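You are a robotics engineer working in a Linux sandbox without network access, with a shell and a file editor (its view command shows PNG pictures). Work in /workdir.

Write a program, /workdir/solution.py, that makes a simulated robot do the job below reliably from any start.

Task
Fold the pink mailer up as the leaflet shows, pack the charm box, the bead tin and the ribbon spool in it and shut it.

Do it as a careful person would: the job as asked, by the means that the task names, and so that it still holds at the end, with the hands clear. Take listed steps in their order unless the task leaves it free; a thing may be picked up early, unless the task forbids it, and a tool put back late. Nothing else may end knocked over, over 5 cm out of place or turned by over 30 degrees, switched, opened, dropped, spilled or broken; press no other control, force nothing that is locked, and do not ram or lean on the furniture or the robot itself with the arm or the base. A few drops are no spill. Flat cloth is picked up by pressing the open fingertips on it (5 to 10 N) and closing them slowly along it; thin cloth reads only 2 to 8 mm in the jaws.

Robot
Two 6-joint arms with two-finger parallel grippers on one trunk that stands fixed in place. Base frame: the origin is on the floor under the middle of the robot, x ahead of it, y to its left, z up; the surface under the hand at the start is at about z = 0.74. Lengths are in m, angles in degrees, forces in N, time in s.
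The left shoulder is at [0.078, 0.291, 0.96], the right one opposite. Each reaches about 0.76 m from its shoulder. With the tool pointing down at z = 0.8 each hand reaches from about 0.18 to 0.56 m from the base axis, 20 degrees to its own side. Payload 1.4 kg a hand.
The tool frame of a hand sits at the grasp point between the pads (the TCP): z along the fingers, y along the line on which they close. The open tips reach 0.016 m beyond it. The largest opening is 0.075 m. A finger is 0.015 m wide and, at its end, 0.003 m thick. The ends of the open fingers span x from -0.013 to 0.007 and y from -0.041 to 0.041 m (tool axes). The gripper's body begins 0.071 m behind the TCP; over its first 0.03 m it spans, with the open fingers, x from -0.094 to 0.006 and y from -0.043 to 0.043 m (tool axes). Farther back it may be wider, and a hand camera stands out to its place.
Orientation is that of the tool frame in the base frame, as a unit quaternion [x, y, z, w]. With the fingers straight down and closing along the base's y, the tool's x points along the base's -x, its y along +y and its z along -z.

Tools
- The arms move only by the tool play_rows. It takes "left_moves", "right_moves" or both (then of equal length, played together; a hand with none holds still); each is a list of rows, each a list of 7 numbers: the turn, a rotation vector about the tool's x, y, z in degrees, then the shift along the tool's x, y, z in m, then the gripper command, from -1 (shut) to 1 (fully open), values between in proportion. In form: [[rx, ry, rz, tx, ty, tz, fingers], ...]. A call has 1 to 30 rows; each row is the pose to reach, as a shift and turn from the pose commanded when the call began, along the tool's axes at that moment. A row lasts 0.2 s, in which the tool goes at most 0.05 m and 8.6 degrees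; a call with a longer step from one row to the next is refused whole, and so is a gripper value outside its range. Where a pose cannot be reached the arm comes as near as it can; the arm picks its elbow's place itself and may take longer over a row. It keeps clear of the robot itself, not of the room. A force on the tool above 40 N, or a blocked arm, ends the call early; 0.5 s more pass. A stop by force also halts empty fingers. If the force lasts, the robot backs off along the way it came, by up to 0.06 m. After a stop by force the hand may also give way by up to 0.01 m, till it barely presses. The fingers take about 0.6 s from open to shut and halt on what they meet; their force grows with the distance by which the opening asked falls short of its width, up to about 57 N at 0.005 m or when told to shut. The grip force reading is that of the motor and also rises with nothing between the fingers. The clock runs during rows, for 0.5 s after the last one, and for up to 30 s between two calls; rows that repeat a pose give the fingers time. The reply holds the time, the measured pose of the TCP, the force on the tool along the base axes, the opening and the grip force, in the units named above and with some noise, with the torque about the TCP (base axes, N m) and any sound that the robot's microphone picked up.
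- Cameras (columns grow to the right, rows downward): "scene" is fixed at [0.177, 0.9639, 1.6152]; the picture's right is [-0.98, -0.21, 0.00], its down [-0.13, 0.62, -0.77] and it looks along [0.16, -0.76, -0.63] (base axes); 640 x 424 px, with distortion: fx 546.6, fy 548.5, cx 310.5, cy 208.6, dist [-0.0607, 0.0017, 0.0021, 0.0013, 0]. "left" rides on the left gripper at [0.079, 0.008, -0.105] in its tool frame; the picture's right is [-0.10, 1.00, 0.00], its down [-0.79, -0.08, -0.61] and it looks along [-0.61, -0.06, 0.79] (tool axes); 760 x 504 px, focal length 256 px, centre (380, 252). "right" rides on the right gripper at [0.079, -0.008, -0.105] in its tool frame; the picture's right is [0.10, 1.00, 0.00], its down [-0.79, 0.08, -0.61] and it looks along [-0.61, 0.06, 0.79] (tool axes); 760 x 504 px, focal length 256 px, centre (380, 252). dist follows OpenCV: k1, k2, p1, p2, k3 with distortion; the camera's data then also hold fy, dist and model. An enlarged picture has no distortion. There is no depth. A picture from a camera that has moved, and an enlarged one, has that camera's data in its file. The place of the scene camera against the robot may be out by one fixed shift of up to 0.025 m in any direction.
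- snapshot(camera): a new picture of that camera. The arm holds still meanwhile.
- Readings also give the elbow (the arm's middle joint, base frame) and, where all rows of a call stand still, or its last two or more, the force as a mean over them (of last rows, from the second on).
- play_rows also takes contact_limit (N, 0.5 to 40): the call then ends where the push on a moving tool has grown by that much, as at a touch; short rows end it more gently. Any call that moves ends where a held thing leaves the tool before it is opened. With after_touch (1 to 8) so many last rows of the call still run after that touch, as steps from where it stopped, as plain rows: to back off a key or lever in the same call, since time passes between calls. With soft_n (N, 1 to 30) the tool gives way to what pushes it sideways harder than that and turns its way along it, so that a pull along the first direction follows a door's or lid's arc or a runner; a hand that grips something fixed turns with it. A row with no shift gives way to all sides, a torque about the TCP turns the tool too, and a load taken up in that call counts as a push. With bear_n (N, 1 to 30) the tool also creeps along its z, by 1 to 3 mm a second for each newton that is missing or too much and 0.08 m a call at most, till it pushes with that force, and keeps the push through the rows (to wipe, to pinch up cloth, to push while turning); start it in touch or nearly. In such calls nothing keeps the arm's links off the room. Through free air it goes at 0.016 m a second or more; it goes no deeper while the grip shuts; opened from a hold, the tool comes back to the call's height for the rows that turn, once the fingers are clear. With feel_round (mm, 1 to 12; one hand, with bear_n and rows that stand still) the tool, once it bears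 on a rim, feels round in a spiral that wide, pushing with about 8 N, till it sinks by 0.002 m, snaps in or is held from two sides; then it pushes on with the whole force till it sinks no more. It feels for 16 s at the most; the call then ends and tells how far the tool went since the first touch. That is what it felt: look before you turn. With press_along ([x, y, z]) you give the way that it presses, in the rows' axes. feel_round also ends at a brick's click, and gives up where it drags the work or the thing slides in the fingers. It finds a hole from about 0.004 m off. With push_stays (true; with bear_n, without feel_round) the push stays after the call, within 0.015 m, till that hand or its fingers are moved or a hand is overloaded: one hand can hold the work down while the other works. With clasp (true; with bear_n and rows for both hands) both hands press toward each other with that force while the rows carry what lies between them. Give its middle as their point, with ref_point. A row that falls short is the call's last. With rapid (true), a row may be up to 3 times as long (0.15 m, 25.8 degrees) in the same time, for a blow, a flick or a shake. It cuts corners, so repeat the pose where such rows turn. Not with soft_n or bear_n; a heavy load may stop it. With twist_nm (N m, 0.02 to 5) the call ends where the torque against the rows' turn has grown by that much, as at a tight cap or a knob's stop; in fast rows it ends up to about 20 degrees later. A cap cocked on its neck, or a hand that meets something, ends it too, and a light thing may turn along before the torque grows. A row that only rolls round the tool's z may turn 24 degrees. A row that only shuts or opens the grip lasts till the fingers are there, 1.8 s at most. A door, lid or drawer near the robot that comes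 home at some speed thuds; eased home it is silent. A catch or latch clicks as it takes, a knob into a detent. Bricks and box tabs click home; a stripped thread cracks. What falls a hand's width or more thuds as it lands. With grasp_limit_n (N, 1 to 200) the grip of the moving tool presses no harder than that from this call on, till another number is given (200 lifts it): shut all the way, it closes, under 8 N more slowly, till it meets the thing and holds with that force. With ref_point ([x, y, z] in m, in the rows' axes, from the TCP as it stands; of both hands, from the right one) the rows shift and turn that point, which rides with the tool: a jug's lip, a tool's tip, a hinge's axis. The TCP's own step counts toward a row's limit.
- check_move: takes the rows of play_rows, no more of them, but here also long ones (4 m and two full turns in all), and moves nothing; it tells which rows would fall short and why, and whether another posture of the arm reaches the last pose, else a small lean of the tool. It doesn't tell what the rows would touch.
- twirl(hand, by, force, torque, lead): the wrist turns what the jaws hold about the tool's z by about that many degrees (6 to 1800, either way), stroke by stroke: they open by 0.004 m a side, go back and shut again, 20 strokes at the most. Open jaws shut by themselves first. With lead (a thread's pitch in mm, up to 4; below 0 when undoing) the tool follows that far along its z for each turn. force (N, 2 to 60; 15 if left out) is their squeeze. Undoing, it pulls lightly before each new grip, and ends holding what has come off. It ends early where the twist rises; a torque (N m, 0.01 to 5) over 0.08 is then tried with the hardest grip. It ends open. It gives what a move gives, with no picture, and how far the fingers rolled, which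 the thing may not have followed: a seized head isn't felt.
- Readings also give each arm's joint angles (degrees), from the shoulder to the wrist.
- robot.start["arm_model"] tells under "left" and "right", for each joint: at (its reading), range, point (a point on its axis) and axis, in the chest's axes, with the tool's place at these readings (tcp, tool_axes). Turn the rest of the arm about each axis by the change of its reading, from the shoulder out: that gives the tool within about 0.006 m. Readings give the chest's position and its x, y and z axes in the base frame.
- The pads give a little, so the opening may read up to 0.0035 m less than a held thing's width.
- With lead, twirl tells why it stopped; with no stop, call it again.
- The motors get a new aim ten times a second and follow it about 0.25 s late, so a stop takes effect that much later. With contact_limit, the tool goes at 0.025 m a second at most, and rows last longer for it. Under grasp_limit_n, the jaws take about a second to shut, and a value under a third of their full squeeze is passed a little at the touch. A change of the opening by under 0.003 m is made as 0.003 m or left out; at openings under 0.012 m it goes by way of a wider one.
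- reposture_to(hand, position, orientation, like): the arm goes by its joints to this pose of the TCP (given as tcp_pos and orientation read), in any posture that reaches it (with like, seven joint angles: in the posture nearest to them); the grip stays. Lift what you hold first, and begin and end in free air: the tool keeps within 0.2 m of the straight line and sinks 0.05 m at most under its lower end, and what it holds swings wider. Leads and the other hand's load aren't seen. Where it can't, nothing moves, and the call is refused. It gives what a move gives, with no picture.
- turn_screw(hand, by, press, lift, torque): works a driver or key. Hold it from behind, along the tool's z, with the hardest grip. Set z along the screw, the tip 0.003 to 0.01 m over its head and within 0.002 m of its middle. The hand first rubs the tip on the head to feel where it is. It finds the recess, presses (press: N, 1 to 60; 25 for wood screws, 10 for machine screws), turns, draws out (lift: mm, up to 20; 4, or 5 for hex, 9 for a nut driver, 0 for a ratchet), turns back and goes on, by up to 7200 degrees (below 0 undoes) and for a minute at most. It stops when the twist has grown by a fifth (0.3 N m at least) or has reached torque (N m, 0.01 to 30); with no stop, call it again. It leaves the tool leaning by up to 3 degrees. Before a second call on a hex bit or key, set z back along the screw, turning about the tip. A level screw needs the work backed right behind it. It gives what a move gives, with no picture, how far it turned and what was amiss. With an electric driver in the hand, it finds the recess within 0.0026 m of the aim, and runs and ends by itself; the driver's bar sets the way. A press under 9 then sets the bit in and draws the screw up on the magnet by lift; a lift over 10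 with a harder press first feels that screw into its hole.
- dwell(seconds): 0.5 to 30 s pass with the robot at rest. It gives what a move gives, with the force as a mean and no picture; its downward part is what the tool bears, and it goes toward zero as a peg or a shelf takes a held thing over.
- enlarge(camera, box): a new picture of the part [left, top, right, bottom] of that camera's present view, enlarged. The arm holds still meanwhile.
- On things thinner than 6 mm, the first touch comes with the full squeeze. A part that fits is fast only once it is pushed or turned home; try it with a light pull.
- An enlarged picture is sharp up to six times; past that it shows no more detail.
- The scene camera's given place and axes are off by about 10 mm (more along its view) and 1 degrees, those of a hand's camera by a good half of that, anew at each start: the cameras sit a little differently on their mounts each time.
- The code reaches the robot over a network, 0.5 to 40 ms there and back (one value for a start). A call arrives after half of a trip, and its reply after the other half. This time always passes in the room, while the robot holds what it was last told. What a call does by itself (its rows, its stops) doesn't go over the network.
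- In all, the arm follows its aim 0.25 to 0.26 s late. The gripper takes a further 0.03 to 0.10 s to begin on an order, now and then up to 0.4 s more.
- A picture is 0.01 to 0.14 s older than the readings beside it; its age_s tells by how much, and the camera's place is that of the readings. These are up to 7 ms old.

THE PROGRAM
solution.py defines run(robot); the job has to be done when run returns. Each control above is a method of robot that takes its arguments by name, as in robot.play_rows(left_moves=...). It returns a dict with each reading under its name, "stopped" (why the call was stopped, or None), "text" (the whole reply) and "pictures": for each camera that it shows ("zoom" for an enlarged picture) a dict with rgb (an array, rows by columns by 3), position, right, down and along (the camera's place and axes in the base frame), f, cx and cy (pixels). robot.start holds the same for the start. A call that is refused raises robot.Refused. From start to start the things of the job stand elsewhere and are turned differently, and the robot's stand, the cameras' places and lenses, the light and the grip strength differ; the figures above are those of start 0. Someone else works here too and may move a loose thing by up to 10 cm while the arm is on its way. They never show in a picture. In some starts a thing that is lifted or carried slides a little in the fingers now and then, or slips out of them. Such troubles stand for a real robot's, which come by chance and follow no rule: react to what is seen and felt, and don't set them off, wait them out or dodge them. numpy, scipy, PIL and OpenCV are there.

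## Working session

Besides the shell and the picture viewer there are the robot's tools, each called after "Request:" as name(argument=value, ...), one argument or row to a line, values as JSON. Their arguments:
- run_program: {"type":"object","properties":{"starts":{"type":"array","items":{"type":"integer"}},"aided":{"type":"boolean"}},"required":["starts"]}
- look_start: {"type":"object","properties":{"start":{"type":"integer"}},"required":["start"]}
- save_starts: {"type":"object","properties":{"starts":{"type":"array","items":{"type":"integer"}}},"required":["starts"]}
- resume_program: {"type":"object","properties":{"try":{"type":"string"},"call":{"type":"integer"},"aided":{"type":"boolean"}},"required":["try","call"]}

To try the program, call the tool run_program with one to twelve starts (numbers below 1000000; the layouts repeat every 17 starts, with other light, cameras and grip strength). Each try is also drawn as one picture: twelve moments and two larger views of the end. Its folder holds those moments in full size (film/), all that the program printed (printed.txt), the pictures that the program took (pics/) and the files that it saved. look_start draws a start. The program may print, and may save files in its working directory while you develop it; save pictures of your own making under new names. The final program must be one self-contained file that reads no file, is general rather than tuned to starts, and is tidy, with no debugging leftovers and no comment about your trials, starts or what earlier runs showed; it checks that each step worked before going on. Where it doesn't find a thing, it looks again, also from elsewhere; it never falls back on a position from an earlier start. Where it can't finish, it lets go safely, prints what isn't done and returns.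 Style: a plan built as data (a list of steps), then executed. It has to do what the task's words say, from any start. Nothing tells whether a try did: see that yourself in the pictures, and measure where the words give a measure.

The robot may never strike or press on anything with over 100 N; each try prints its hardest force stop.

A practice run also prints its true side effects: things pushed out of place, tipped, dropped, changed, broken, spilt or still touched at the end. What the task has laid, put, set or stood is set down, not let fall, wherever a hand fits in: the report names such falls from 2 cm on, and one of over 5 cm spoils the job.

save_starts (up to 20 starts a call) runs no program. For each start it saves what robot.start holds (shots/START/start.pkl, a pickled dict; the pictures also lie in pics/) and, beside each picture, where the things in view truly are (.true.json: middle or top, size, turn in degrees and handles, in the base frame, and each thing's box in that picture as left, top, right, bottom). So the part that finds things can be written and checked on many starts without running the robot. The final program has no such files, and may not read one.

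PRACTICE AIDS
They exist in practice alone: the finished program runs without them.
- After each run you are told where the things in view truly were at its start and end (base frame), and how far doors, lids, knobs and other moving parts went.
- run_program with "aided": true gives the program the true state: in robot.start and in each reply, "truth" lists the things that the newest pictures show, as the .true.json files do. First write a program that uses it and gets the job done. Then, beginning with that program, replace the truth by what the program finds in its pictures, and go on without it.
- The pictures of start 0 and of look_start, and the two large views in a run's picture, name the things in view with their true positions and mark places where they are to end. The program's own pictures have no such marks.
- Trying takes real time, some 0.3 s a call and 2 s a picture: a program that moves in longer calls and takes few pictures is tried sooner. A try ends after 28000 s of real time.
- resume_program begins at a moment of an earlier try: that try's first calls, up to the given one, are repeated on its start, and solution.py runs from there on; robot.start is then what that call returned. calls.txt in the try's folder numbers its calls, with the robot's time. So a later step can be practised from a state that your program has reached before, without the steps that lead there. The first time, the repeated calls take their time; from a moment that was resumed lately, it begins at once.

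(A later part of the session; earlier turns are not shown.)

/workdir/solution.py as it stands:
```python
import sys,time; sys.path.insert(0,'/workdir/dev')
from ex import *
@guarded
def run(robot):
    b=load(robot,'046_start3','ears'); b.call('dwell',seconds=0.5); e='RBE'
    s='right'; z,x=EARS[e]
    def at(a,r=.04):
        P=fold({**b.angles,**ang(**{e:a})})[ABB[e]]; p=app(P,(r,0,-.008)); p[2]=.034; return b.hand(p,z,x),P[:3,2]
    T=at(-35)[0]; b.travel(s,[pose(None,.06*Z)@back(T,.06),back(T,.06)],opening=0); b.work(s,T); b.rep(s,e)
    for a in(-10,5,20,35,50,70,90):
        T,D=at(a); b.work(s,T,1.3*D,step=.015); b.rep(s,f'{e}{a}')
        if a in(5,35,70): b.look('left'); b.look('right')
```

```bash
cd /workdir; cat src/e_hands.py dev/dv.py dev/ex.py
```

```text
# ---------------------------------------------------------------- what the hands can do to the mailer

TIP = (0, 0, 0.016)


def grip(x, y, lean, flip):
    """The tool's pose in a panel's axes, with its tips at x, y. Without lean (toward y) they point at the crease."""
    z = np.array([-cos(lean), sin(lean), 0])
    R = np.column_stack([np.cross(flip * Z, z), flip * Z, z])
    return pose(R, np.array([x, y, 0]) - R @ TIP)


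def back(T, distance):
    return T @ pose(None, (0, 0, -distance))


class Bench(Rig):
    """The robot at the mailer, whose pose is self.M. Points, directions and forces are given in the mailer's axes."""

    holder = None

    def hand(self, point, z, x, at=TIP):
        """The tool's pose that has its point `at` on `point`, its z along z and its x about along x."""
        R = frame(z, x)
        return self.M @ pose(R, np.asarray(point, float) - R @ at)

    def vec(self, v):
        return np.asarray(v, float) @ self.M[:3, :3].T

    def tip(self, side, at=TIP):
        return app(inv(self.M) @ self.arms[side].pose, at)

    def hold(self, side, point, z, x, force):
        T = self.hand(point, z, x)
        self.go(side, [pose(None, 0.08 * Z) @ T, pose(None, 0.008 * Z) @ T], opening=0)
        self.go(side, T, -3 * Z, step=0.01)
        self.go(side, T, -force * Z, linger=1)
        self.holder = side, force

    def unhold(self, side, rise=0.08):
        T = self.arms[side].aim
        self.go(side, [T, pose(None, rise * Z) @ T])
        self.holder = None

    def work(self, side, path, pushes=0.0, **options):
        """Move one hand, pushing as told; a hand that holds the mailer down leans against that push."""
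        path = np.reshape(path, (-1, 4, 4))
        paths, pushes = {side: path}, {side: self.vec(np.broadcast_to(pushes, (len(path), 3)))}
        if self.holder:
            other, force = self.holder
            paths[other], pushes[other] = self.arms[other].aim, -force * Z - 0.5 * pushes[side][-1] * (1, 1, 0)
        return self.move(paths, pushes, **options)

    def place(self, panel, changes=None, M=None):
        return (self.M if M is None else M) @ fold({**self.angles, **(changes or {})})[panel]

    def pinch(self, side, panel, G, run_up=0.05, opening=0.04):
        T = self.place(panel) @ G
        self.travel(side, back(T, run_up), opening=opening)
        self.go(side, T, step=0.02, linger=1)
        return self.fingers(side, 0)

    def let_go(self, side, run_up=0.05, opening=0.04):
        arm = self.arms[side]
        self.go(side, arm.aim)
        self.fingers(side, opening)
        self.go(side, back(arm.aim, run_up))
        if self.holder and self.holder[0] == side:
            self.holder = None

    def follow(self, side, poses, ways, force, most=12.0, stride=0.010, trace=None):
        """Push a panel along a path of poses, each time with the force that it took last, along that pose's way.
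        Returns the forces felt, by the index of the pose that was reached."""
        arm, tips, felt, reached = self.arms[side], app_each(poses, TIP), [], 0
        length = np.r_[0, np.cumsum(np.linalg.norm(np.diff(tips, axis=0), axis=1))]
        for _ in range(int(length[-1] / stride) + 12):
            goal = min(np.searchsorted(length, length[reached] + stride), len(poses) - 1)
            self.work(side, poses[goal], force * ways[reached], step=0.015)
            reached = np.linalg.norm(tips - app(arm.pose, TIP), axis=1).argmin()
            force = float(np.clip(arm.felt() @ self.vec(ways[reached]), 0, most))
            felt.append((reached, force))
            if trace:
                trace(reached, force)
            if length[-1] - length[reached] < 0.003 or force == most:
                break
        return np.array(felt)

    def drag(self, goal):
        """Press on both inner walls and slide the mailer. The fingers slip a third of the way, so they go farther."""
        spots = {side: (0, 0.2 * s, CARD) for side, s in SIGN.items()}

        def on(side, M, height=0.0):
            p = app(M, spots[side]) + height * Z
            out = (p - self.arms[side].points[0]) * (1, 1, 0)
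            z = -Z + unit(out) * np.interp(np.linalg.norm(out), (0.42, 0.66), (0, 0.9))
            R = frame(z, -out)
            return pose(R, p - R @ TIP)

        M = self.M
        ends = [between(M, goal, t) for t in np.linspace(0, 1.45, 9)[1:]]
        self.move({side: [on(side, M, 0.1), on(side, M, 0.01)] for side in SIDES}, opening=0)
        self.move({side: on(side, M) for side in SIDES}, {side: -5 * Z for side in SIDES}, linger=1)
        pushes = {side: [-5 * Z + 2 * unit(on(side, b)[:3, 3] - on(side, a)[:3, 3]) for a, b in zip([M] + ends, ends)] for side in SIDES}
        self.move({side: [on(side, T) for T in ends] for side in SIDES}, pushes, step=0.015, linger=2)
        self.move({side: [on(side, ends[-1]), on(side, ends[-1], 0.1)] for side in SIDES})
import sys,glob,pickle,os
for _f in sorted(glob.glob('/workdir/src/*.py')): exec(compile(open(_f).read(),_f,'exec'),globals())
np.set_printoptions(suppress=True,linewidth=200)
SH={'front wall':'FW','back wall':'BW','lid':'LID'}
class Dev(Bench):
    n=0; truth=None
    def call(s,name,**kw):
        if s.robot is None: return dry_call(s,name,kw)
        r=Bench.call(s,name,**kw); s.n+=1
        if 'truth' in r: s.truth=r['truth']
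        if name in('play_rows','reposture_to'):
            for l in r['text'].split('\n'):
                if not l.startswith(('clock','left_','right_','chest','stops so','left joints','right joints')): print('    !',s.n,l[:200].replace('the force on the tool changed by as much as was asked; the commanded pose now lies on the row\'s line, as far along as the tool got','touch'))
        return r
    def __getstate__(s):
        d=dict(s.__dict__); d.pop('robot'); d['reply']={k:v for k,v in d['reply'].items() if k!='pictures'}; return d
    def save(s,name):
        if not DRY: pickle.dump(s,open(f'state_{name}.pkl','wb')); print(f'== saved {name} at call {s.n}')
    def T(s): return {t['name']:t for t in (s.truth or [])}
    def angs(s):
        if DRY: return __import__('collections').defaultdict(lambda:45)
        sh=lambda n:SH.get(n[12:],''.join(w[0] for w in n.split()[2:]).upper())
        return {sh(n):t['now'] for n,t in sorted(s.T().items()) if 'now' in t}
    def trueM(s):
        m=s.T()['pink mailer']; return on_table(*m['centre'][:2],m['yaw']+90)
    def rep(s,k,tag='',pt=(0,0,.016),only=None):
        if DRY: return
        a=s.arms[k]; I=inv(s.M); p=app(I@a.pose,pt)*1000; e=app(I@a.aim,pt)*1000-p; m=s.T().get('pink mailer',{'centre':[0,0,0],'yaw':0,'tilt':0})
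        c=app(I,m['centre'])*1000
        print(f'{s.n:3d} {tag:8s}{k[0]}',np.round(p,1),'aim+',np.round(e).astype(int),'F',np.round(-I[:3,:3]@s.force(k),1),'felt',np.round(I[:3,:3]@a.felt(),1),f'w{s.width(k)*1000:.1f}','| box',np.round(c).astype(int),round(m['yaw']+90-heading(s.M)),m['tilt'],' '.join(f'{n}={v:.0f}' for n,v in s.angs().items() if (abs(v)>1.5 if only is None else n in only)))
    def note_command(s,arm,part,stopped):
        Bench.note_command(s,arm,part,stopped)
        if DRY: arm.q=arm.wanted
    def scene(s,half=0.2,at=(0.03,0,0.05)):
        if DRY: return
        sc=s.sc; pts=sc.project(app(s.M,np.array(at)+half*np.array([(1,0,0),(-1,0,0),(0,1,0),(0,-1,0)])))
        c=pts.mean(0); w=np.abs(pts-c).max(); 
        s.call('enlarge',camera='scene',box=[int(max(0,c[0]-w)),int(max(0,c[1]-w*.66)),int(min(639,c[0]+w)),int(min(423,c[1]+w*.66))])
def quiet():
    if not DRY: sys.stdout=open('log.txt','w',buffering=1)
DRY=bool(os.environ.get('DRY'))
def guarded(f):
    def run(robot):
        quiet()
        try: f(robot)
        except Exception as e:
            import traceback; tb=traceback.extract_tb(e.__traceback__)
            print('CRASH',repr(e)[:300],[(os.path.basename(t.filename),t.lineno) for t in tb][1:])
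    return run
def dry_call(s,name,kw):
    s.n+=1
    if name=='play_rows':
        import plan
        L={}
        for k,a in s.arms.items():
            rows=kw.get(k+'_moves'); L[k]=np.array([a.command@nudge(np.r_[r[:3],np.array(r[3:6])*1000]) for r in rows] if rows else [a.command]*len(next(v for n,v in kw.items() if n.endswith('_moves'))))
        worst={}
        for i in range(len(L['left'])):
            g,far,room,q=plan.gaps('left',L['left'][i:i+1],s.arms['left'].opening,np.eye(4),{},('right',L['right'][i],s.arms['right'].opening))
            g2,far2,room2,_=plan.gaps('right',L['right'][i:i+1],s.arms['right'].opening,np.eye(4),{})
            for n,d,f in (('hands',g['other'][0],far),('plateL',g['plate'][0],far),('plateR',g2['plate'][0],far2)):
                if d.min()<worst.get(n,(0.008,))[0]: worst[n]=(d.min(),f[d.argmin()],i)
            for n,r in (('roomL',room[0]),('roomR',room2[0])):
                if r/1000<worst.get(n,(0.005,))[0]: worst[n]=(r/1000,0,i)
        if worst:
            import traceback; ln=[t.lineno for t in traceback.extract_stack() if t.filename.endswith('solution.py')]
            print('   dry',s.n,'line',ln,' '.join(f'{n}:{d*1000:.0f}@{f*1000:.0f}r{i}' for n,(d,f,i) in worst.items()))
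    return {'text':'','stopped':None}
def load(robot,run,name):
    s=pickle.load(open(f'/workdir/runs/{run}/state_{name}.pkl','rb')); s.robot=robot
    for a in s.arms.values(): a.__dict__.setdefault('push',np.zeros(3))
    return s
def tool(M,point,z,x,at=(0,0,.016)):
    R=frame(z,x); return M@pose(R,np.asarray(point,float)-R@at)
def relocate(b,k):
    p=b.look(k); C=fit_flat(p,b.M)
    if C is None: print('   relocate failed'); return b.M
    M=p.pose@inv(C); print('   relocated',np.round(app(inv(b.M),M[:3,3])*1000,1),round(heading(M)-heading(b.M),1)); 
    b.M=on_table(M[0,3],M[1,3],heading(M)); return b.M
def truthM(b):
    T=b.T(); A=[];B=[]
    for n,p in (('front wall',(-59,0)),('back wall',(59,0)),('left outer wall',(0,93.3)),('right outer wall',(0,-93.3))):
        if 'pink mailer '+n in T: A.append(p);B.append(T['pink mailer '+n]['pivot'][:2])
    A=np.array(A+[(0,0)])/1000;B=np.array(B+[T['pink mailer']['centre'][:2]]); a=A-A.mean(0); c=B-B.mean(0)
    yaw=np.degrees(np.arctan2((a[:,0]*c[:,1]-a[:,1]*c[:,0]).sum(),(a*c).sum())) if len(A)>2 else T['pink mailer']['yaw']+90
    return on_table(*(B.mean(0)-rot(Z,yaw)[:2,:2]@A.mean(0)),yaw)
def sync(b,guess=None):
    b.__dict__.setdefault('angles',{})
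    if DRY: b.angles=dict(b.angles,**(guess or {})); return b.M
    T=b.T(); b.angles=dict(b.angles,**{n[12:]:t['now'] for n,t in T.items() if 'now' in t})
    if 'pink mailer' in T: b.angles['tipped']=T['pink mailer']['tilt'] if T['pink mailer']['tilt']>5 and b.angles.get('right outer wall',0)<20 else 0
    P=fold(b.angles); N=[n for n in('front wall','back wall','left outer wall','right outer wall','left front ear','right front ear','left back ear','right back ear') if 'pink mailer '+n in T]
    A=np.array([P[n][:2,3] for n in N]); B=np.array([T['pink mailer '+n]['pivot'][:2] for n in N]); 
    k=[i for i,n in enumerate(N) if 'wall' in n]
    if len(k)>1: A,B=A[k],B[k]
    a=A-A.mean(0); c=B-B.mean(0)
    yaw=np.degrees(np.arctan2((a[:,0]*c[:,1]-a[:,1]*c[:,0]).sum(),(a*c).sum()))
    M=on_table(*(B.mean(0)-rot(Z,yaw)[:2,:2]@A.mean(0)),yaw)
    if not hasattr(b,'off'): b.off=b.M@inv(M)
    b.M=b.off@M; return b.M
ABB={'FW':'front wall','BW':'back wall','LID':'lid','TF':'tuck flap','TIP':'tipped'}
for _s in SIDES:
    for _n in ('front ear','back ear','outer wall','wall top','inner wall','lid wing'): ABB[(_s[0]+''.join(w[0] for w in _n.split())).upper()]=_s+' '+_n
def ang(**k): return {ABB[a]:v for a,v in k.items()}
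from dv import *
OTHER={'left':'right','right':'left'}
def holder(b,s,force=10):
    G=grip(.032,-SIGN[s]*.06,SIGN[s]*27,SIGN[s]); T=b.place('front wall')@G
    b.travel(s,pose(None,.03*Z)@back(T,.07),opening=.04); b.pinch(s,'front wall',G,.05); b.G=G
    b.go(s,b.place('front wall',ang(FW=90))@G,-force*Z); b.holder=s,force; b.angles['front wall']=90
def carry(b,Ms):
    s,f=b.holder
    b.go(s,b.arms[s].aim,-1*Z); b.go(s,[b.place('front wall',M=M)@b.G for M in Ms],-1*Z,step=.025); b.M=Ms[-1]; b.go(s,b.arms[s].aim,-f*Z)
def park(b,s): b.travel(s,downward((.28,.2 if s=='left' else -.45,.96),0))
EARS={'RFE':((-.08,.58,-.81),(-.2,.8,.58)),'RBE':((.2,.58,-.79),(0,.8,.58)),'LFE':((-.03,-.72,-.69),(.25,.66,-.7)),'LBE':((.3,-.74,-.6),(.5,.66,-.6))}
def ear(b,e,hold=3):
    s='left' if e[0]=='L' else 'right'; z,x=EARS[e]
    def at(a,r=.04):
        P=fold({**b.angles,**ang(**{e:a})})[ABB[e]]; p=app(P,(r,0,-.008)); p[2]=.034; return b.hand(p,z,x),P[:3,2]
    T=at(-35)[0]; b.travel(s,[pose(None,.06*Z)@back(T,.06),back(T,.06)],opening=0); b.work(s,T); b.rep(s,e)
    for As,f in(((-10,20,50,80),1.3),((110,140),1.3),((160,175),2.5)):
        T,D=zip(*map(at,As)); b.work(s,T,f*np.array(D),step=.015); b.rep(s,f'{e}{As[-1]}',only=('FW','BW',e))
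    b.call('dwell',seconds=hold); T=[at(a)[0] for a in(150,120,90)]
    b.work(s,T+[back(T[-1],.06),pose(None,.05*Z)@back(T[-1],.06)]); b.rep(s,'rest'); sync(b,ang(**{e:95}))
def pry(b,s,N=3,A=62):
    n=SIGN[s]*Y; w=.05; E=n*.2223; hinge=n*.0933
    zt=lambda t:(-Z*cos(t)-n*sin(t))*cos(15)+X*sin(15); at=(.0,np.sign(frame(zt(6),-X)[:,1]@n)*w/2,.016)
    H=lambda p,t=6:b.hand(p,zt(t),-X,at); W=lambda *a,**k:b.work(s,*a,**k)
    b.travel(s,H(E+.015*n+.09*Z),opening=w); W(H(E+.008*n+.006*Z),linger=1)
    W([H(E+.007*n)]*2,[0*Z,-2*Z],step=.01); W(H(E),-3*n-2*Z,step=.01); b.rep(s,'edge',at)
    As=np.linspace(0,A,7)[1:]; arc=lambda a,r=.129:hinge+r*(n*cos(a)+Z*sin(a))
    W([H(arc(a,.129-a*.00005),6+.3*a) for a in As],[-N*(n*cos(a)+Z*sin(a))+min(a/16,1)*(Z*cos(a)-n*sin(a)) for a in As],step=.02); b.rep(s,'up',at)
    W([H(arc(A*.55,.13),12),H(arc(A*.55,.155),12),H(arc(A*.7,.2),12)],step=.015); b.rep(s,'free',at); sync(b,ang(**{s[0].upper()+'OW':20}))
def reposition(b,Ms):
    G=grip(.032,0,0,-1); T=b.place('front wall')@G
    b.travel('right',back(T,.09),opening=.04); b.pinch('right','front wall',G,.05); b.rep('right','pinch')
    b.go('right',[b.place('front wall',M=M)@G for M in Ms],-1*Z,step=.025); b.M=Ms[-1]; b.let_go('right',.08); b.rep('right','carried'); sync(b)
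```

```bash
cd /workdir; cat runs/045_start3/solution.py; echo ------; cat runs/039_start3/solution.py; echo -----; cat runs/046_start3/solution.py; echo ----; cat runs/047_start3/solution.py; cat runs/047_start3/log.txt | cut -c1-220
```

```text
import sys,time; sys.path.insert(0,'/workdir/dev')
from dv import *
@guarded
def run(robot):
    b=load(robot,'039_start3','pried'); b.call('dwell',seconds=0.5); b.angles={}
    W=lambda *a,**k:b.work('left',*a,**k)
    b.go('right',b.hand((.105,-.015,.003),(-.25,.28,-.93),(-.1,-1,0)),-22*Z,step=.015); b.rep('right','pivot')
    zl,xl=np.array((.6,-.35,-.72)),(-.28,1,0); S=lambda p,k=0:b.hand(p,zl+k*(np.array((.86,-.4,-.31))-zl),xl); v=.06
    W([S((-.13,.12,.09)),S((-.135,.125,.025))],opening=0,linger=1); W([S((-.105,.11,.016)),S((-.098,v,.016))],step=.015); b.rep('left','under')
    def tip(a):
        P=fold(ang(TIP=a,BW=a))['front wall']; k=np.clip((a-16)/30,0,1)
        return S(app(P,(.043,-v,-.024+.019*k)),k),P[:3,2]
    As=np.arange(16,104,2.); T,D=zip(*map(tip,As))
    b.follow('left',T,D,1,most=5,stride=.03,trace=lambda i,f:b.rep('left',f'{As[i]:.0f} {f:.1f}'))
    b.call('dwell',seconds=2); b.rep('left','top')
    W([T[i] for i in (-1,-10,-20,-30)]); W([pose(None,b.vec((-.03,.04,0)))@T[-30],pose(None,b.vec((-.05,.12,.12)))@T[-30]]); b.rep('left','back')
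    b.unhold('right',.16); sync(b,ang(TIP=40,BW=40)); b.rep('right','free'); b.go('left',downward((.27,.17,.97))); b.save('tipped'); b.scene()
    G=grip(.033,-.055,-28,-1); M0=b.M; M1=on_table(.39,-.12,-65); t=b.angles['tipped']
    T=b.place('front wall')@G; b.travel('right',[downward((.36,-.2,.97),-30),pose(None,.02*Z)@back(T,.06)])
    b.pinch('right','front wall',G); b.rep('right','pinch')
    st=[(between(M0,M1,k),ang(TIP=t*(1-k),FW=(t+20)*k)) for k in(.25,.5,.75,1)]
    b.go('right',[b.place('front wall',A,M)@G for M,A in st],np.outer((0,1,2,3),-Z),step=.02); b.M=M1; b.angles['tipped']=0; b.rep('right','down')
    F=lambda a:b.place('front wall',ang(FW=a))@G
    b.go('right',[F(80),F(100)],-4*Z); b.rep('right','100')
    b.go('right',[F(120),F(140)],-7*Z); b.rep('right','140')
    b.go('right',F(148),-9*Z); b.rep('right','148'); b.call('dwell',seconds=10); b.rep('right','held'); b.scene()
    b.go('right',[F(125),F(105),F(86)],-2*Z); b.let_go('right',.07); b.rep('right','free'); sync(b,ang(FW=85)); b.save('fw')
    G2=grip(.08,-.065,33,1); T=b.place('lid')@G2
    b.travel('right',[downward((.36,-.2,.97),-30),back(T,.07)],opening=.04)
    GH=grip(.032,-.06,0,-1); b.pinch('left','front wall',GH,.06); b.go('left',b.place('front wall',ang(FW=80))@GH,-10*Z); b.holder='left',10; sync(b); b.rep('left','hold')
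    b.pinch('right','lid',G2,.07); b.rep('right','lid'); b.save('lidpinch')
    L=lambda a:b.place('lid',ang(BW=a,LID=min(0,100-a)))@G2
    for a,f in((55,(-3,0,-1)),(70,(-3,0,-2)),(85,(-3,0,-3)),(100,(-3,0,-5)),(115,(-3,0,-8)),(130,(-2,0,-10)),(146,(-1,0,-14))):
        b.work('right',L(a),f); b.rep('right',f'{a}')
    b.call('dwell',seconds=10); b.rep('right','held'); b.scene()
    b.work('right',[b.place('lid',ang(BW=a,LID=l))@G2 for a,l in((120,-30),(100,-22),(86,-18))]); b.rep('right','back')
    b.angles.update(ang(BW=86,LID=-18)); b.let_go('right',.08); b.rep('right','free'); b.scene(); b.save('bw')
------
import sys; sys.path.insert(0,'/workdir/dev')
from dv import *
@guarded
def run(robot):
    b=load(robot,'037_start3','rheld'); b.call('dwell',seconds=0.5); M=sync(b); b.holder='right',22
    n=-X; w=.05; E=np.array([-.1208,.055,0]); l=18; W=lambda *a,**k:b.work('left',*a,**k)
    zt=lambda t:(-Z*cos(t)-n*sin(t))*cos(l)-Y*sin(l); at=(.0,np.sign(frame(zt(6),Y)[:,1]@n)*w/2,.016)
    H=lambda p,t=6:b.hand(p,zt(t),Y,at)
    arc=lambda a,r,v:np.array([.059-r*cos(a),v,r*sin(a)])
    for N,A,tt in ((7.5,58,0.3),):
        W([H(E+.015*n+.1*Z,15),H(E+.007*n+.006*Z)],linger=1,opening=w)
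        W([H(E+.006*n)]*2,[0*Z,-2*Z],step=.01)
        W(H(E),-3*n-2*Z,step=.01)
        W(H(E),-N*n-4*Z); b.rep('left','edge',at)
        As=np.linspace(0,A,7)[1:]
        W([H(arc(a,.178,E[1]),6+tt*a) for a in As],[rot(Y,a)@(-N*n+2*min(a/16,1)*Z) for a in As],step=.025); b.rep('left',f'N{N}',at)
        W([H(arc(A*.5,.179,E[1]),12),H(arc(A*.5,.2,E[1]),12)],[rot(Y,A*.5)@(-N*n*.4),0*Z],step=.015); b.rep('left','free',at)
        if b.angs()['BW']>6: break
    else: return
    b.save('pried')
    zl,xl=(.6,-.35,-.72),(-.28,1,0); S=lambda p:b.hand(p,zl,xl); v=.06
    W([S((-.128,v,.085)),S((-.118,v,.048))],opening=0,linger=1); W(S((-.09,v,.03)),step=.015); b.rep('left','under')
    b.unhold('right',.03); b.rep('left','rest')
    b.hold('right',(.025,-.03,.003),(.05,.15,-1),(-.4,-.9,0),24); b.rep('right','floor'); b.rep('left','floor'); b.scene()
    for a in (60,90,120,150,170,178):
        P=fold({'front wall':a})['front wall']
        W(S(app(P,(.043,-v,-.0055))),4.5*P[:3,2],step=.012); b.rep('left',f'fw{a}')
    W(S(app(P,(.043,-v,-.0055))),9*P[:3,2],linger=2); b.rep('left',f'press'); b.scene(); b.save('fwflat')
    for a in (150,120,90,70):
        P=fold({'front wall':a})['front wall']
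        W(S(app(P,(.043,-v,-.0065)))); b.rep('left',f'fw{a}')
    b.save('fwdone')
-----
import sys,time; sys.path.insert(0,'/workdir/dev')
from ex import *
@guarded
def run(robot):
    b=load(robot,'045_start3','bw'); b.call('dwell',seconds=0.5)
    b.let_go('left',.05); park(b,'left'); sync(b); b.rep('left','start')
    b.travel('right',downward((.33,-.12,1.0),-60))
    reposition(b,[on_table(.39,-.19,-55),on_table(.39,-.22,-25),on_table(.39,-.22,0)]); 
    holder(b,'right'); sync(b); b.rep('right','hold')
    ear(b,'LBE'); ear(b,'LFE',8); b.scene(); park(b,'left')
    b.let_go('right',.07); park(b,'right'); sync(b); holder(b,'left'); sync(b); b.rep('left','hold')
    ear(b,'RBE'); ear(b,'RFE'); b.scene(); b.save('ears')
    pry(b,'right'); b.scene(); b.save('rpried')
----
import sys,time; sys.path.insert(0,'/workdir/dev')
from ex import *
@guarded
def run(robot):
    b=load(robot,'046_start3','ears'); b.call('dwell',seconds=0.5); e='RBE'
    s='right'; z,x=EARS[e]
    def at(a,r=.04):
        P=fold({**b.angles,**ang(**{e:a})})[ABB[e]]; p=app(P,(r,0,-.008)); p[2]=.034; return b.hand(p,z,x),P[:3,2]
    T=at(-35)[0]; b.travel(s,[pose(None,.06*Z)@back(T,.06),back(T,.06)],opening=0); b.work(s,T); b.rep(s,e)
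    for a in(-10,5,20,35,50,70,90):
        T,D=at(a); b.work(s,T,1.3*D,step=.015); b.rep(s,f'{e}{a}')
        if a in(5,35,70): b.look('left'); b.look('right')
375 RBE     r [  93.3 -119.5   36.1] aim+ [ 0  1 -2] F [ 0.1  0.6 -0.2] felt [ 0.1  0.2 -0.3] w0.0 | box [6 5 2] 1 0 BW=80 FW=91 LFE=56 RFE=99
377 RBE-10  r [  73.9 -123.6   33.7] aim+ [ 5 -4  0] F [-1.3 -0.9  1. ] felt [-0.5 -0.6 -0. ] w0.0 | box [6 5 2] 1 0 FW=91 LFE=56 RBE=7 RFE=99
379 RBE5    r [  66.4 -124.8   35. ] aim+ [ 2 -6 -1] F [-1.9  0.8  1. ] felt [-1.  -1.3  0.8] w0.0 | box [6 5 2] 1 0 FW=91 LFE=56 RBE=10 RFE=99
383 RBE20   r [  57.1 -124.5   33.8] aim+ [ 1 -6  0] F [-1.2  1.4  1.2] felt [-1.9 -1.2  1.3] w0.0 | box [6 5 2] 1 0 BW=94 FW=91 LFE=56 RBE=13 RFE=99
385 RBE35   r [  50.6 -124.4   34.8] aim+ [-2 -3 -1] F [-2.1  1.7 -0.1] felt [-2.4 -0.4  1.3] w0.0 | box [5 5 3] 1 1 BW=98 FW=92 LFE=56 RBE=17 RFE=99
389 RBE50   r [  49.7 -124.6   35.1] aim+ [-11   3  -1] F [-4.3  2.   1.2] felt [-3.6  0.1  1.7] w0.0 | box [5 5 3] 1 1 BW=98 FW=92 LFE=56 RBE=17 RFE=99
391 RBE70   r [  47.  -123.    35.8] aim+ [-17  12  -2] F [-3.7  5.2  0.4] felt [-3.8  2.6  0.5] w0.0 | box [5 5 3] 1 1 BW=102 FW=92 LFE=56 RBE=16 RFE=99 ROW=-2
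395 RBE90   r [  45.6 -115.    37.7] aim+ [-21  17  -4] F [-2.8  7.  -0.4] felt [-2.3  4.7 -1.5] w0.0 | box [5 5 3] 1 1 BW=108 FW=92 LFE=56 RBE=14 RFE=99 ROW=-3 RWT=2
```

```bash
cd /workdir; cat src/c_vision.py src/d_blank.py; cat dev/plan.py dev/pin.py
```

```text
# ---------------------------------------------------------------- pictures

class Picture:
    def __init__(self, data):
        self.rgb = np.asarray(data["rgb"])
        self.pose = pose(frame(data["along"], data["right"]), data["position"])
        self.focal = np.array([data["f"], data.get("fy", data["f"])])
        self.centre = np.array([data["cx"], data["cy"]])
        self.distortion = data.get("dist")
        smooth = cv2.GaussianBlur(self.rgb.astype(np.float32), (0, 0), 0.7)
        self.light = smooth.mean(2)
        self.colour = smooth / self.white(smooth)
        red, green, blue = np.moveaxis(self.colour, 2, 0)
        self.pinkness = red + blue - 2 * green

    def white(self, smooth):
        """The colour of the table top, which is the commonest pale thing."""
        pixels = smooth[::4, ::4].reshape(-1, 3) + 1
        pale = pixels[(np.abs(np.log(pixels[:, 0] / pixels[:, 1]) - 0.05) < 0.15) & (pixels[:, 1] > 90)]
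        if len(pale) < 200:
            return np.array([200.0, 190.0, 172.0], np.float32)
        return np.median(pale[pale[:, 1] >= np.median(pale[:, 1])], axis=0)

    def pink(self):
        red, green, blue = np.moveaxis(np.log(self.colour + 0.02), 2, 0)
        return (red - green > 0.17) & (red - green < 0.8) & (blue - green > 0.02) & (red > -1.2)

    def pale(self):
        red, green, blue = np.moveaxis(np.log(self.colour + 0.02), 2, 0)
        return (np.abs(red - green) < 0.12) & (np.abs(blue - green) < 0.2) & (green > -0.6)

    def project(self, points, camera=None):
        """Pixels of points; those behind the camera come out far off the picture."""
        local = app(inv(self.pose if camera is None else camera), points)
        x, y = np.moveaxis(local[..., :2] / np.maximum(local[..., 2:], 1e-4), -1, 0)
        if self.distortion is not None:
            k1, k2, p1, p2, k3 = self.distortion
            r = np.minimum(x * x + y * y, 1.0)
            scale = 1 + r * (k1 + r * (k2 + r * k3))
            x, y = x * scale + 2 * p1 * x * y + p2 * (r + 2 * x * x), y * scale + 2 * p2 * x * y + p1 * (r + 2 * y * y)
        return self.centre + self.focal * np.stack([x, y], -1)

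    def from_above(self, image, T, xs, ys):
        """The image spread over the grid xs, ys of the plane z = 0 of the pose T; zero outside the view."""
        grid = np.stack([*np.meshgrid(xs, ys), np.zeros((len(ys), len(xs)))], -1)
        pixels = np.clip(self.project(app(T, grid)), -50, 5000).astype(np.float32)
        return cv2.remap(image.astype(np.float32), pixels, None, cv2.INTER_LINEAR)


def find_fingertips(pictures):
    """Directions to both fingertips in the camera's axes, from enlarged pictures with different backgrounds."""
    light = np.max([p.light / np.percentile(p.light, 70) for p in pictures], axis=0)
    dark = light < (np.percentile(light, 5) + np.percentile(light, 50)) / 2
    count, labels, stats, _ = cv2.connectedComponentsWithStats(dark.astype(np.uint8))
    fingers = sorted(range(1, count), key=lambda i: -stats[i, cv2.CC_STAT_AREA])[:2]
    if len(fingers) < 2 or min(stats[fingers, cv2.CC_STAT_AREA]) < 1500:
        raise Trouble("a hand's camera does not show its fingertips")
    focal, centre, tips = pictures[0].focal, pictures[0].centre, []
    for finger in fingers:
        rows, columns = np.nonzero(labels == finger)
        tip = np.array([columns[rows < rows.min() + 0.006 * focal[0]].mean(), rows.min()])
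        tips.append((tip - centre) / focal)
    return np.array(sorted(tips, key=lambda tip: tip[0]))


def edge_marks(corners, spacing=0.004):
    """Points along the sides of a closed outline, and the direction of the side at each."""
    points, directions = [], []
    for a, b in zip(corners, np.roll(corners, -1, axis=0)):
        length = np.linalg.norm(b - a)
        if length >= 0.005:
            count = max(1, int((length - 0.003) / spacing))
            along = 0.0015 + (np.arange(count) + 0.5) / count * (length - 0.003)
            points += [a + (b - a) * t / length for t in along]
            directions += [(b - a) / length] * count
    return np.array(points), np.array(directions)


def find_edges(picture, camera, points, directions, outward, reach):
    """Search across each edge point for the end of the pink: which were found, where, and the edge's normal."""
    pixels = picture.project(points, camera)
    tangent = picture.project(points + 1e-4 * directions, camera) - pixels
    normal = tangent[:, ::-1] * (-1, 1) / (np.linalg.norm(tangent, axis=1, keepdims=True) + 1e-12)
    normal *= np.sign(((picture.project(points + 1e-4 * outward, camera) - pixels) * normal).sum(1, keepdims=True))
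    offsets = np.arange(-reach - 3, reach + 3.1, 0.5)
    where = np.moveaxis(pixels[:, None] + normal[:, None] * offsets[:, None], -1, 0)[::-1]
    pinkness = map_coordinates(picture.pinkness, where, order=1, cval=np.nan)
    green = map_coordinates(picture.colour[..., 1], where, order=1)
    drop = np.nan_to_num(pinkness[:, :-6] - pinkness[:, 6:], nan=-1.0)
    index, best = np.arange(len(points)), drop[:, 3:-3].argmax(1) + 3
    before, peak, after = (drop[index, best + k] for k in (-1, 0, 1))
    fine = np.clip(0.5 * (before - after) / np.minimum(before - 2 * peak + after, -1e-6), -1, 1)
    found = (peak > 0.1) & (green[index, np.minimum(best + 14, len(offsets) - 1)] > 0.45)
    return found, pixels + normal * (offsets[best + 3] + 0.5 * fine)[:, None], normal


# ---------------------------------------------------------------- the flat blank

HALF_OUTLINE = np.array([
    (-110, 0), (-111.5, 5.4), (-115.3, 9.3), (-120.8, 10.8), (-120.8, 90), (-118.7, 90), (-116.8, 118.5), (-103, 143.4),
    (-65.4, 143.4), (-61.4, 139), (-59.8, 139), (-59.8, 156.3), (-55.9, 156.3), (-52.8, 222.3), (52.8, 222.3),
    (55.9, 156.3), (59.8, 156.3), (59.8, 139), (61.4, 139), (65.4, 143.4), (103, 143.4), (116.8, 118.5), (118.7, 90),
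    (120.8, 90), (122.5, 82), (127.2, 96.8), (137.6, 110.4), (153.2, 123.5), (171.4, 134.7), (209.4, 134.7),
    (227.6, 82.3), (234.8, 82.3), (234.8, 76.8), (272.2, 76.6), (280.8, 73.3), (288.3, 65.6), (291, 56.8), (291, 0)]) / 1000
OUTLINE = np.vstack([HALF_OUTLINE, (HALF_OUTLINE * (1, -1))[-2:0:-1]])


def guess_blank(pictures):
    """The pose of the flat blank that best matches the pink in the pictures, and how well it does (up to 1)."""
    cell = 0.006
    xs, ys = np.arange(-0.2, 1.1, cell), np.arange(-0.9, 0.7, cell)
    votes = sum(p.from_above(p.pink() * 1.0 - p.pale(), on_table(0, 0, 0), xs, ys) for p in pictures)
    votes = np.clip(votes, -1, 1)
    half, best = 58, (-1, None)
    for yaw in range(-180, 180, 3):
        shape = np.zeros((2 * half + 1, 2 * half + 1), np.float32)
        cv2.fillPoly(shape, [np.round(OUTLINE @ rot(Z, yaw)[:2, :2].T / cell + half).astype(np.int32)], 1)
        pattern = 2 * shape - cv2.dilate(shape, np.ones((11, 11)))
        _, score, _, (i, j) = cv2.minMaxLoc(cv2.matchTemplate(votes, pattern, cv2.TM_CCORR) / np.abs(pattern).sum())
        if score > best[0]:
            best = score, on_table(xs[i + half], ys[j + half], yaw)
    return best[1], best[0]


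def fit_flat(picture, mailer):
    """The camera's pose in the axes of the flat blank, from its outline; None if that is not seen well."""
    points, directions = edge_marks(np.c_[OUTLINE, np.full(len(OUTLINE), CARD)])
    outward, camera = np.cross(Z, directions), inv(mailer) @ picture.pose
    for reach in (45, 45, 35, 25, 18, 12, 6, 4, 3):
        found, edges, normals = find_edges(picture, camera, points, directions, outward, reach)

        def misses(v):
            across = ((picture.project(points[found], camera @ nudge(v)) - edges[found]) * normals[found]).sum(1)
            return np.r_[across, v * (0.5, 0.5, 0.5, 0.03, 0.03, 0.03)]

        fit = least_squares(misses, np.zeros(6), loss="cauchy", f_scale=reach / 5, x_scale=(1, 1, 1, 4, 4, 4), max_nfev=25)
        camera = camera @ nudge(fit.x)
    return camera if (np.abs(fit.fun[:-6]) < 0.7).sum() > 140 else None


# ---------------------------------------------------------------- calibration

TIP_BOX = [260, 150, 500, 290]
TIP_OPENING = 0.06
TIP_MARKS = np.array([(0.004, side * (TIP_OPENING / 2 + 0.0015), 0.016) for side in (-1, 1)])
PARKED = {"left": downward((0.28, 0.33, 0.97)), "right": downward((0.28, -0.40, 0.97))}


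def viewing_poses(arm, mailer, count):
    """Varied poses low over the blank from which the hand's camera sees it, in an order that is short to travel."""
    draw, poses = np.random.default_rng(0).uniform, []
    for _ in range(4000):
        T = downward(app(mailer, draw((-0.12, -0.2, 0.07), (0.15, 0.2, 0.15))), *draw((-90, -15, -40), (90, 35, 40)))
        camera, sight = app(T, (0.079, 0, -0.105)), T[:3, :3] @ (-0.4, 0, 0.9)
        seen = camera + sight * (TABLE - camera[2]) / sight[2]
        clear = min(camera[0], app(T, (-0.044, 0, -0.2))[0]) > 0.21
        if clear and np.linalg.norm(seen - app(mailer, (0.04, 0, 0))) < 0.13 and arm.room(T) > 10:
            poses.append(T)
        if len(poses) == count:
            break
    ordered = [arm.aim]
    while poses:
        ordered.append(poses.pop(np.argmin([np.dot(apart(ordered[-1], T), (1, 0.004)) for T in poses])))
    return ordered[1:]


def calibrate(rig, side, mailer, count=14):
    """Fit the arm and its camera to views of the flat blank. Returns the blank's pose, as fitted along with them."""
    arm, views, close_ups = rig.arms[side], [], []
    for i, T in enumerate(viewing_poses(arm, mailer, count)):
        rig.go(side, T, opening=TIP_OPENING, linger=2)
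        camera = fit_flat(rig.look(side), mailer)
        if camera is not None:
            views.append((arm.q, arm.trailing, arm.weight(arm.q), camera))
        if i % 4 == 1:
            close_ups.append(rig.look(side, TIP_BOX))
    if len(views) < count / 2:
        raise Trouble(f"the {side} camera does not see the blank well")
    tips = find_fingertips(close_ups)
    marks = TIP_MARKS + np.outer((-0.5, 0.5), Y) * (rig.width(side) - TIP_OPENING)

    def blank(v):
        return mailer @ nudge((0, 0, v[-3], v[-2], v[-1], 0))

    def misses(v):
        arm.calibrate(v[:-3] * SPREAD)
        rows = []
        for q, trailing, weight, camera in views:
            error = inv(arm.true_pose(q, trailing, weight)) @ blank(v) @ camera @ inv(arm.mount)
            rows += [error[:3, 3] / 0.0007, np.degrees(rotvec(error[:3, :3])) / 0.12]
        local = app(inv(arm.mount), marks)
        rows.append((local[:, :2] / local[:, 2:] - tips).ravel() / 0.001)
        return np.concatenate(rows + [v[:-3], v[-3:] * ((0.1, 0.01, 0.01) if side == "right" else (10, 5, 5))])

    fit = least_squares(misses, np.r_[arm.values / SPREAD, 0, 0, 0], method="lm", max_nfev=300)
    fit = least_squares(misses, fit.x, loss="soft_l1", f_scale=1.5, max_nfev=8)
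    arm.calibrate(fit.x[:-3] * SPREAD)
    rig.debug = views, fit
    return blank(fit.x)


import sys; sys.path.insert(0,'/workdir/dev')
from dv import *
def hand_cloud(w=0.0,side='right'):
    P=[]
    zs=[16,12,8,2,-4,-10,-18,-26,-34,-42,-52,-60,-68]
    for z in zs:
        x0=np.interp(-z,[-16,8,42,52,68],[-7,-27,-62,-96,-96]); t=np.interp(-z,[-16,8,42,52,68],[3.3,7,24,27,29])
        for x in np.linspace(x0,7,max(2,int((7-x0)/12)+2)):
            for s in(1,-1):
                P.append((x,s*(t+w*500),z,0))
                if w>0.01 or x in(x0,7): P.append((x,s*w*500,z,0))
    for x in np.linspace(-85,-4,6):
        for y in np.linspace(-33,33,5):
            if x in(-85,-4) or abs(y)==33: P.append((x,y,-80,11))
    P+=[(-44,0,z,30) for z in(-110,-135,-160,-180)]+[(-84,0,-100,16)]+[(x,0,-123,7) for x in range(-10,70,12)]+[(84,8*SIGN[side],-118,20)]
    P=np.array(P,float)/1000
    return P[:,:3],P[:,3]
def ik(side,T):
    """vectorised; returns room (deg), q-ish, extra spheres"""
    R=T[:,:3,:3]; W=T[:,:3,3]+R@np.array([-.044,0,-.167]); b=np.array([.06,.3*SIGN[side],.96])
    d=W-b; r=np.hypot(d[:,0],d[:,1]); e=np.c_[d[:,:2]/r[:,None],0*r]; n=np.cross(Z,e); z=R[:,:,2]
    zr=(z*e).sum(1); zn=(z*n).sum(1); pitch=np.degrees(np.arctan2(-z[:,2],zr)); j5=np.degrees(np.arcsin(np.clip(zn,-1,1)))
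    d4=e*cos(pitch)[:,None]-Z*sin(pitch)[:,None]; a5=-e*sin(pitch)[:,None]-Z*cos(pitch)[:,None]
    j6=np.degrees(np.arctan2((np.cross(a5,R[:,:,0])*z).sum(1),(a5*R[:,:,0]).sum(1)))
    pr=r-.02-.0737*cos(pitch); pz=d[:,2]+.0737*sin(pitch); D=np.hypot(pr,pz); L1,L2=.264,.2522
    c=(D*D-L1*L1-L2*L2)/(2*L1*L2); bend=np.degrees(np.arccos(np.clip(c,-1,1)))
    up=np.degrees(np.arctan2(pz,pr)+np.arctan2(L2*sin(bend),L1+L2*cos(bend))); j2=90-up; j3=bend+13.7; j4=pitch-j2-(j3-90)
    room=np.min([88-abs(j4),75-abs(j5),118-abs(j6),j3-35,175-j3,118-j2],axis=0); room[c>1]=-30
    J4=W-.0737*d4; El=b+e*(.02+L1*cos(up))[:,None]+Z*(L1*sin(up))[:,None]
    ex=np.stack([W-a5*.04,W-a5*.062,J4,J4*.8+El*.2,J4*.6+El*.4,J4*.4+El*.6,J4*.2+El*.8,El],1)
    return room,np.c_[j2,j3,j4,j5,j6],ex
EXR=np.array([.03,.03,.042,.035,.035,.035,.035,.045])
def panel_dist(P,poses,names=None):
    out={}
    for n,T in poses.items():
        if names is not None and n not in names: continue
        L=(P-T[:3,3].astype(np.float32))@T[:3,:3].astype(np.float32); C=PANELS[n].corners[:,:2]; E=np.roll(C,-1,0)-C
        N=np.c_[E[:,1],-E[:,0]]/np.linalg.norm(E,axis=1)[:,None]
        d2=(L[...,:2]@N.T.astype(np.float32)-(N*C).sum(1).astype(np.float32)).max(-1)
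        out[n]=np.hypot(np.maximum(d2,0),L[...,2])-CARD/2
    return out
def body(side,T,w,M):
    """points (box frame) and radii of hands at box-frame poses T"""
    P,r=hand_cloud(w,side); room,q,ex=ik(side,M@T)
    pts=np.concatenate([np.einsum('nij,pj->npi',T[:,:3,:3],P)+T[:,None,:3,3],app(inv(M),ex)],1)
    far=np.r_[np.minimum(np.linalg.norm(P-(0,w/2,.016),axis=1),np.linalg.norm(P-(0,-w/2,.016),axis=1)),np.full(len(EXR),.2)]
    return pts.astype(np.float32),np.r_[r,EXR],far,room,q
def gaps(side,T,w,M,angles,other=None,skip=(),near=0.012):
    """clearances (m) per obstacle, as dict of (N,P) arrays"""
    pts,r,far,room,q=body(side,T,w,M)
    g={n:d-r for n,d in panel_dist(pts,fold(angles)).items() if n not in skip}
    g['table']=pts[...,2]-r
    Wd=app(M,pts); g['plate']=np.hypot(np.maximum(Wd[...,0]-.175,0),np.maximum(np.maximum(.775-Wd[...,2],Wd[...,2]-.86),0))-r
    if other is not None:
        from scipy.spatial import cKDTree
        op,orr,_,_,_=body(other[0],other[1][None],other[2],M); op=op[0]
        sm=orr==0; d=cKDTree(op[sm]).query(pts,distance_upper_bound=.1)[0]
        big=(np.linalg.norm(pts[:,:,None]-op[~sm],axis=-1)-orr[~sm]).min(-1)
        g['other']=np.minimum(d,big)-r-.018
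    return g,far,room,q
def show(tag,side,T,w,Ms,angles,other=None,skip=()):
    res={};rooms=[]
    for M in Ms:
        g,far,room,q=gaps(side,T[None],w,M,angles,other,skip); rooms.append(room[0])
        for n,d in g.items():
            d=np.where(far>0.02,d[0],1); i=d.argmin()
            if d[i]<res.get(n,(1,))[0]: res[n]=(d[i],far[i])
    inv_={v:k for k,v in ABB.items()}
    low=' '.join(f'{inv_.get(n,n)}:{d*1000:.0f}@{f*1000:.0f}' for n,(d,f) in sorted(res.items(),key=lambda x:x[1]) if d<0.016)
    print(f'{tag:9s}z{np.round(T[:3,2],2)} x{np.round(T[:3,0],2)} room',np.round(rooms).astype(int),'q',np.round(q[0]).astype(int),low)
def grid(step=12):
    Rs=[]
    for t in np.arange(0,97,step):
        for a in np.arange(0,360,360/max(1,round(360*sin(min(t,90))/step))):
            z=np.array([sin(t)*cos(a),sin(t)*sin(a),-cos(t)]); R0=rot(np.cross(-Z,z)+1e-9,t)@frame(-Z,-X)
            Rs+=[R0@rot(Z,s) for s in np.arange(0,360,15)]
    return np.array(Rs)
GRID=grid()
def at_tip(R,p,at=(0,0,.016)):
    T=np.tile(np.eye(4),(len(R),1,1)); T[:,:3,:3]=R; T[:,:3,3]=p-R@np.array(at); return T
def cost(side,T,w,Ms,angles_list,other=None,skip=(),want=.016,slope=.3):
    c=np.zeros(len(T))
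    for M in Ms: c+=np.maximum(14-ik(side,M@T)[0],0)**2*1.0
    ok=np.nonzero(c<300)[0]; c[c>=300]=1e5
    for i in range(0,len(ok),300):
        j=ok[i:i+300]; worst=np.zeros(len(j))
        for k,A in enumerate(angles_list):
            g,far,_,_=gaps(side,T[j],w,Ms[0],A,other if k==0 else None,skip)
            need=np.minimum(want,slope*far-.003)
            for n,d in g.items():
                v=np.maximum(need-d,0)*1000; worst=np.maximum(worst,v.max(1)**2+0.15*(v**2).sum(1))
        c[j]+=worst
    return c
def sweep(side,frames,Ms,w=0.0,other=None,smooth=0.01,extra=None,**kw):
    """frames: list of (tag, tip, angles, skip). DP over orientations."""
    C=[]
    for tag,p,A,skip in frames:
        c=cost(side,at_tip(GRID,p),w,Ms,A if isinstance(A,list) else [A],other,skip,**kw)
        if extra: c=c+extra(tag,GRID)
        C.append(c)
    keep=[np.argsort(c)[:500] for c in C]; tot=C[0][keep[0]]; back=[]
    for k in range(1,len(C)):
        tr=np.einsum('aij,bij->ab',GRID[keep[k]],GRID[keep[k-1]]); d=np.degrees(np.arccos(np.clip((tr-1)/2,-1,1)))
        m=tot[None]+smooth*d**2; back.append(m.argmin(1)); tot=m.min(1)+C[k][keep[k]]
    i=tot.argmin(); idx=[i]
    for bk in back[::-1]: i=bk[i]; idx.append(i)
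    Rs=[GRID[keep[k][i]] for k,i in enumerate(idx[::-1])]; out=[]
    for (tag,p,A,skip),R in zip(frames,Rs):
        T=at_tip(R[None],p)[0]; out.append(T); show(tag,side,T,w,Ms,A[-1] if isinstance(A,list) else A,other,skip)
    return out
def on(panel,A,x,y,off=0.0065):
    return app(fold(A)[ABB[panel]],(x,y,-off))
def TT(p,z,x,at=(0,0,.016)): return tool(np.eye(4),p,z,x,at)
MS=[on_table(.37,-.15,0),on_table(.38,-.24,0)]
if __name__=='__main__':
    st=pickle.load(open('/workdir/shots/3/start.pkl','rb')); U=np.random.default_rng(0).uniform
    for s in SIDES:
        a=Arm(st,s)
        for _ in range(3):
            T=downward(U((.3,-.1,.78),(.45,.1,.9)),*U(-40,40,3)); br=np.degrees(np.arctan2(*(T[:2,3]-a.points[0,:2])[::-1]))
            print(s,a.solve(T,np.array([br*a.axes[0,2],30,100,50,90,0]))[0].round()[1:],ik(s,T[None])[1][0].round())
    print(len(GRID),len(hand_cloud()[0]))
def cmd(side,T,f,M):
    """box-frame commanded pose for a box-frame pose and push"""
    global _B
    if '_B' not in globals(): _B=load(None,'035_start3','rheld')
    a=_B.arms[side]; W=M@T; br=np.degrees(np.arctan2(*(W[:2,3]-a.points[0,:2])[::-1]))
    q,_=a.joints_for(W,np.array([br*a.axes[0,2],30,100,50,90,0])); g=a.give(q,M[:3,:3]@np.array(f,float))
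    return inv(M)@a.true_pose(q+g)
def pair(tag,L,fl,wl,R,fr,wr,Ms):
    out=[]
    for M in Ms:
        g,far,_,_=gaps('left',cmd('left',L,fl,M)[None],wl,M,{},('right',cmd('right',R,fr,M),wr)); d=g['other'][0]; out.append(f'{d.min()*1000:.0f}@{far[d.argmin()]*1000:.0f}')
    print(tag,'hand-hand',out)
from plan import *
def rate(side,panel,G,states,M,own,other=None,w=.003):
    """G: (N,4,4) grips; states: list of angles. returns room, clearance, culprit"""
    P,_=hand_cloud(w,side); room=np.full(len(G),99.); gap=np.full(len(G),1.); who=np.array(['']*len(G),object); qs=[]
    for A in states:
        T=fold(A)[panel]@G; g,far,r,q=gaps(side,T,w,M,A,other); room=np.minimum(room,r); qs.append(q)
        palm=np.r_[P[:,2]<-.07,np.ones(len(EXR),bool)]
        for n,d in g.items():
            d=(np.where(palm,d,1) if n in own else d).min(1); k=d<gap; gap[k]=d[k]; who[k]=n
    return room,gap,who,np.array(qs)
def best(side,panel,pts,states,Ms,own=(),phis=np.arange(-90,91,7.5),top=3,other=None,want=.012):
    panel=ABB.get(panel,panel); own=[ABB.get(o,o) for o in own]+[panel]
    C=[(x,y,p,f) for x,y in pts for p in phis for f in(1,-1)]; G=np.array([grip(*c) for c in C])
    res=[rate(side,panel,G,states,M,own,other) for M in Ms]
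    room=np.min([r[0] for r in res],0); gap=np.min([r[1] for r in res],0)
    sc=np.minimum(room,25)+np.minimum(gap-want,0)*2000+np.minimum(gap,.03)*100
    for i in np.argsort(-sc)[:top]:
        print(f'  {side[0]} {C[i]} room {room[i]:.0f} gap {gap[i]*1000:.0f} {res[0][2][i]} q',np.round(res[0][3][0,i]).astype(int),np.round(res[0][3][-1,i]).astype(int))
def scan(side,panel,pts,states,own=(),hs=range(-180,180,20),c=(.385,-.22),phis=np.arange(-120,121,10),least=8,want=.010):
    panel=ABB.get(panel,panel); own=[ABB.get(o,o) for o in own]+[panel]
    C=[(x,y,int(p),f) for x,y in pts for p in phis for f in(1,-1)]; G=np.array([grip(*k) for k in C])
    for h in hs:
        M=on_table(*c,h); ok=np.min([ik(side,M@fold(A)[panel]@G)[0] for A in states],0)>least
        if not ok.any(): continue
        room,gap,who,q=rate(side,panel,G[ok],states,M,own); sc=np.minimum(room,25)+np.minimum(gap-want,0)*2000+np.minimum(gap,.03)*100; i=sc.argmax()
        if gap[i]>0.003: print(f'  {side[0]} h{h} {C[np.nonzero(ok)[0][i]]} room {room[i]:.0f} gap {gap[i]*1000:.0f} {who[i]} q',np.round(q[0,i]).astype(int),np.round(q[-1,i]).astype(int))
def tipped(M,t): return M@about((.059,0,.0015),Y,t)
def rate2(side,panel,G,states,own,other=None,w=.003):
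    """states: (M flat, tilt, angles)"""
    P,_=hand_cloud(w,side); room=np.full(len(G),99.); gap=np.full(len(G),1.); who=np.array(['']*len(G),object); qs=[]
    for k,(M,t,A) in enumerate(states):
        Mt=tipped(M,t); T=fold(A)[panel]@G; g,far,r,q=gaps(side,T,w,Mt,A,other); room=np.minimum(room,r); qs.append(q)
        pts,rr,*_=body(side,T,w,Mt); g['table']=app(Mt,pts)[...,2]-TABLE-rr
        palm=np.r_[P[:,2]<-.07,np.ones(len(EXR),bool)]
        for n,d in g.items():
            d=(np.where(palm,d,1) if n in own else d).min(1); j=d<gap; gap[j]=d[j]; who[j]=n+str(k)
    return room,gap,who,np.array(qs)
def best2(tag,side,panel,pts,variants,own=(),phis=np.arange(-60,61,7.5),top=1,want=.012):
    panel=ABB.get(panel,panel); own=[ABB.get(o,o) for o in own]+[panel]
    C=[(x,y,float(p),f) for x,y in pts for p in phis for f in(1,-1)]; G=np.array([grip(*c) for c in C])
    res=[rate2(side,panel,G,st,own) for st in variants]
    room=np.min([r[0] for r in res],0); gap=np.min([r[1] for r in res],0); w=np.argmin([r[1] for r in res],0)
    sc=np.minimum(room,25)+np.minimum(gap-want,0)*2000+np.minimum(gap,.03)*100
    for i in np.argsort(-sc)[:top]:
        print(f'{tag} {side[0]} {C[i]} room {room[i]:.0f} gap {gap[i]*1000:.0f} {res[w[i]][2][i]} q',*[np.round(res[0][3][k,i]).astype(int) for k in(0,len(variants[0])//2,-1)])
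```

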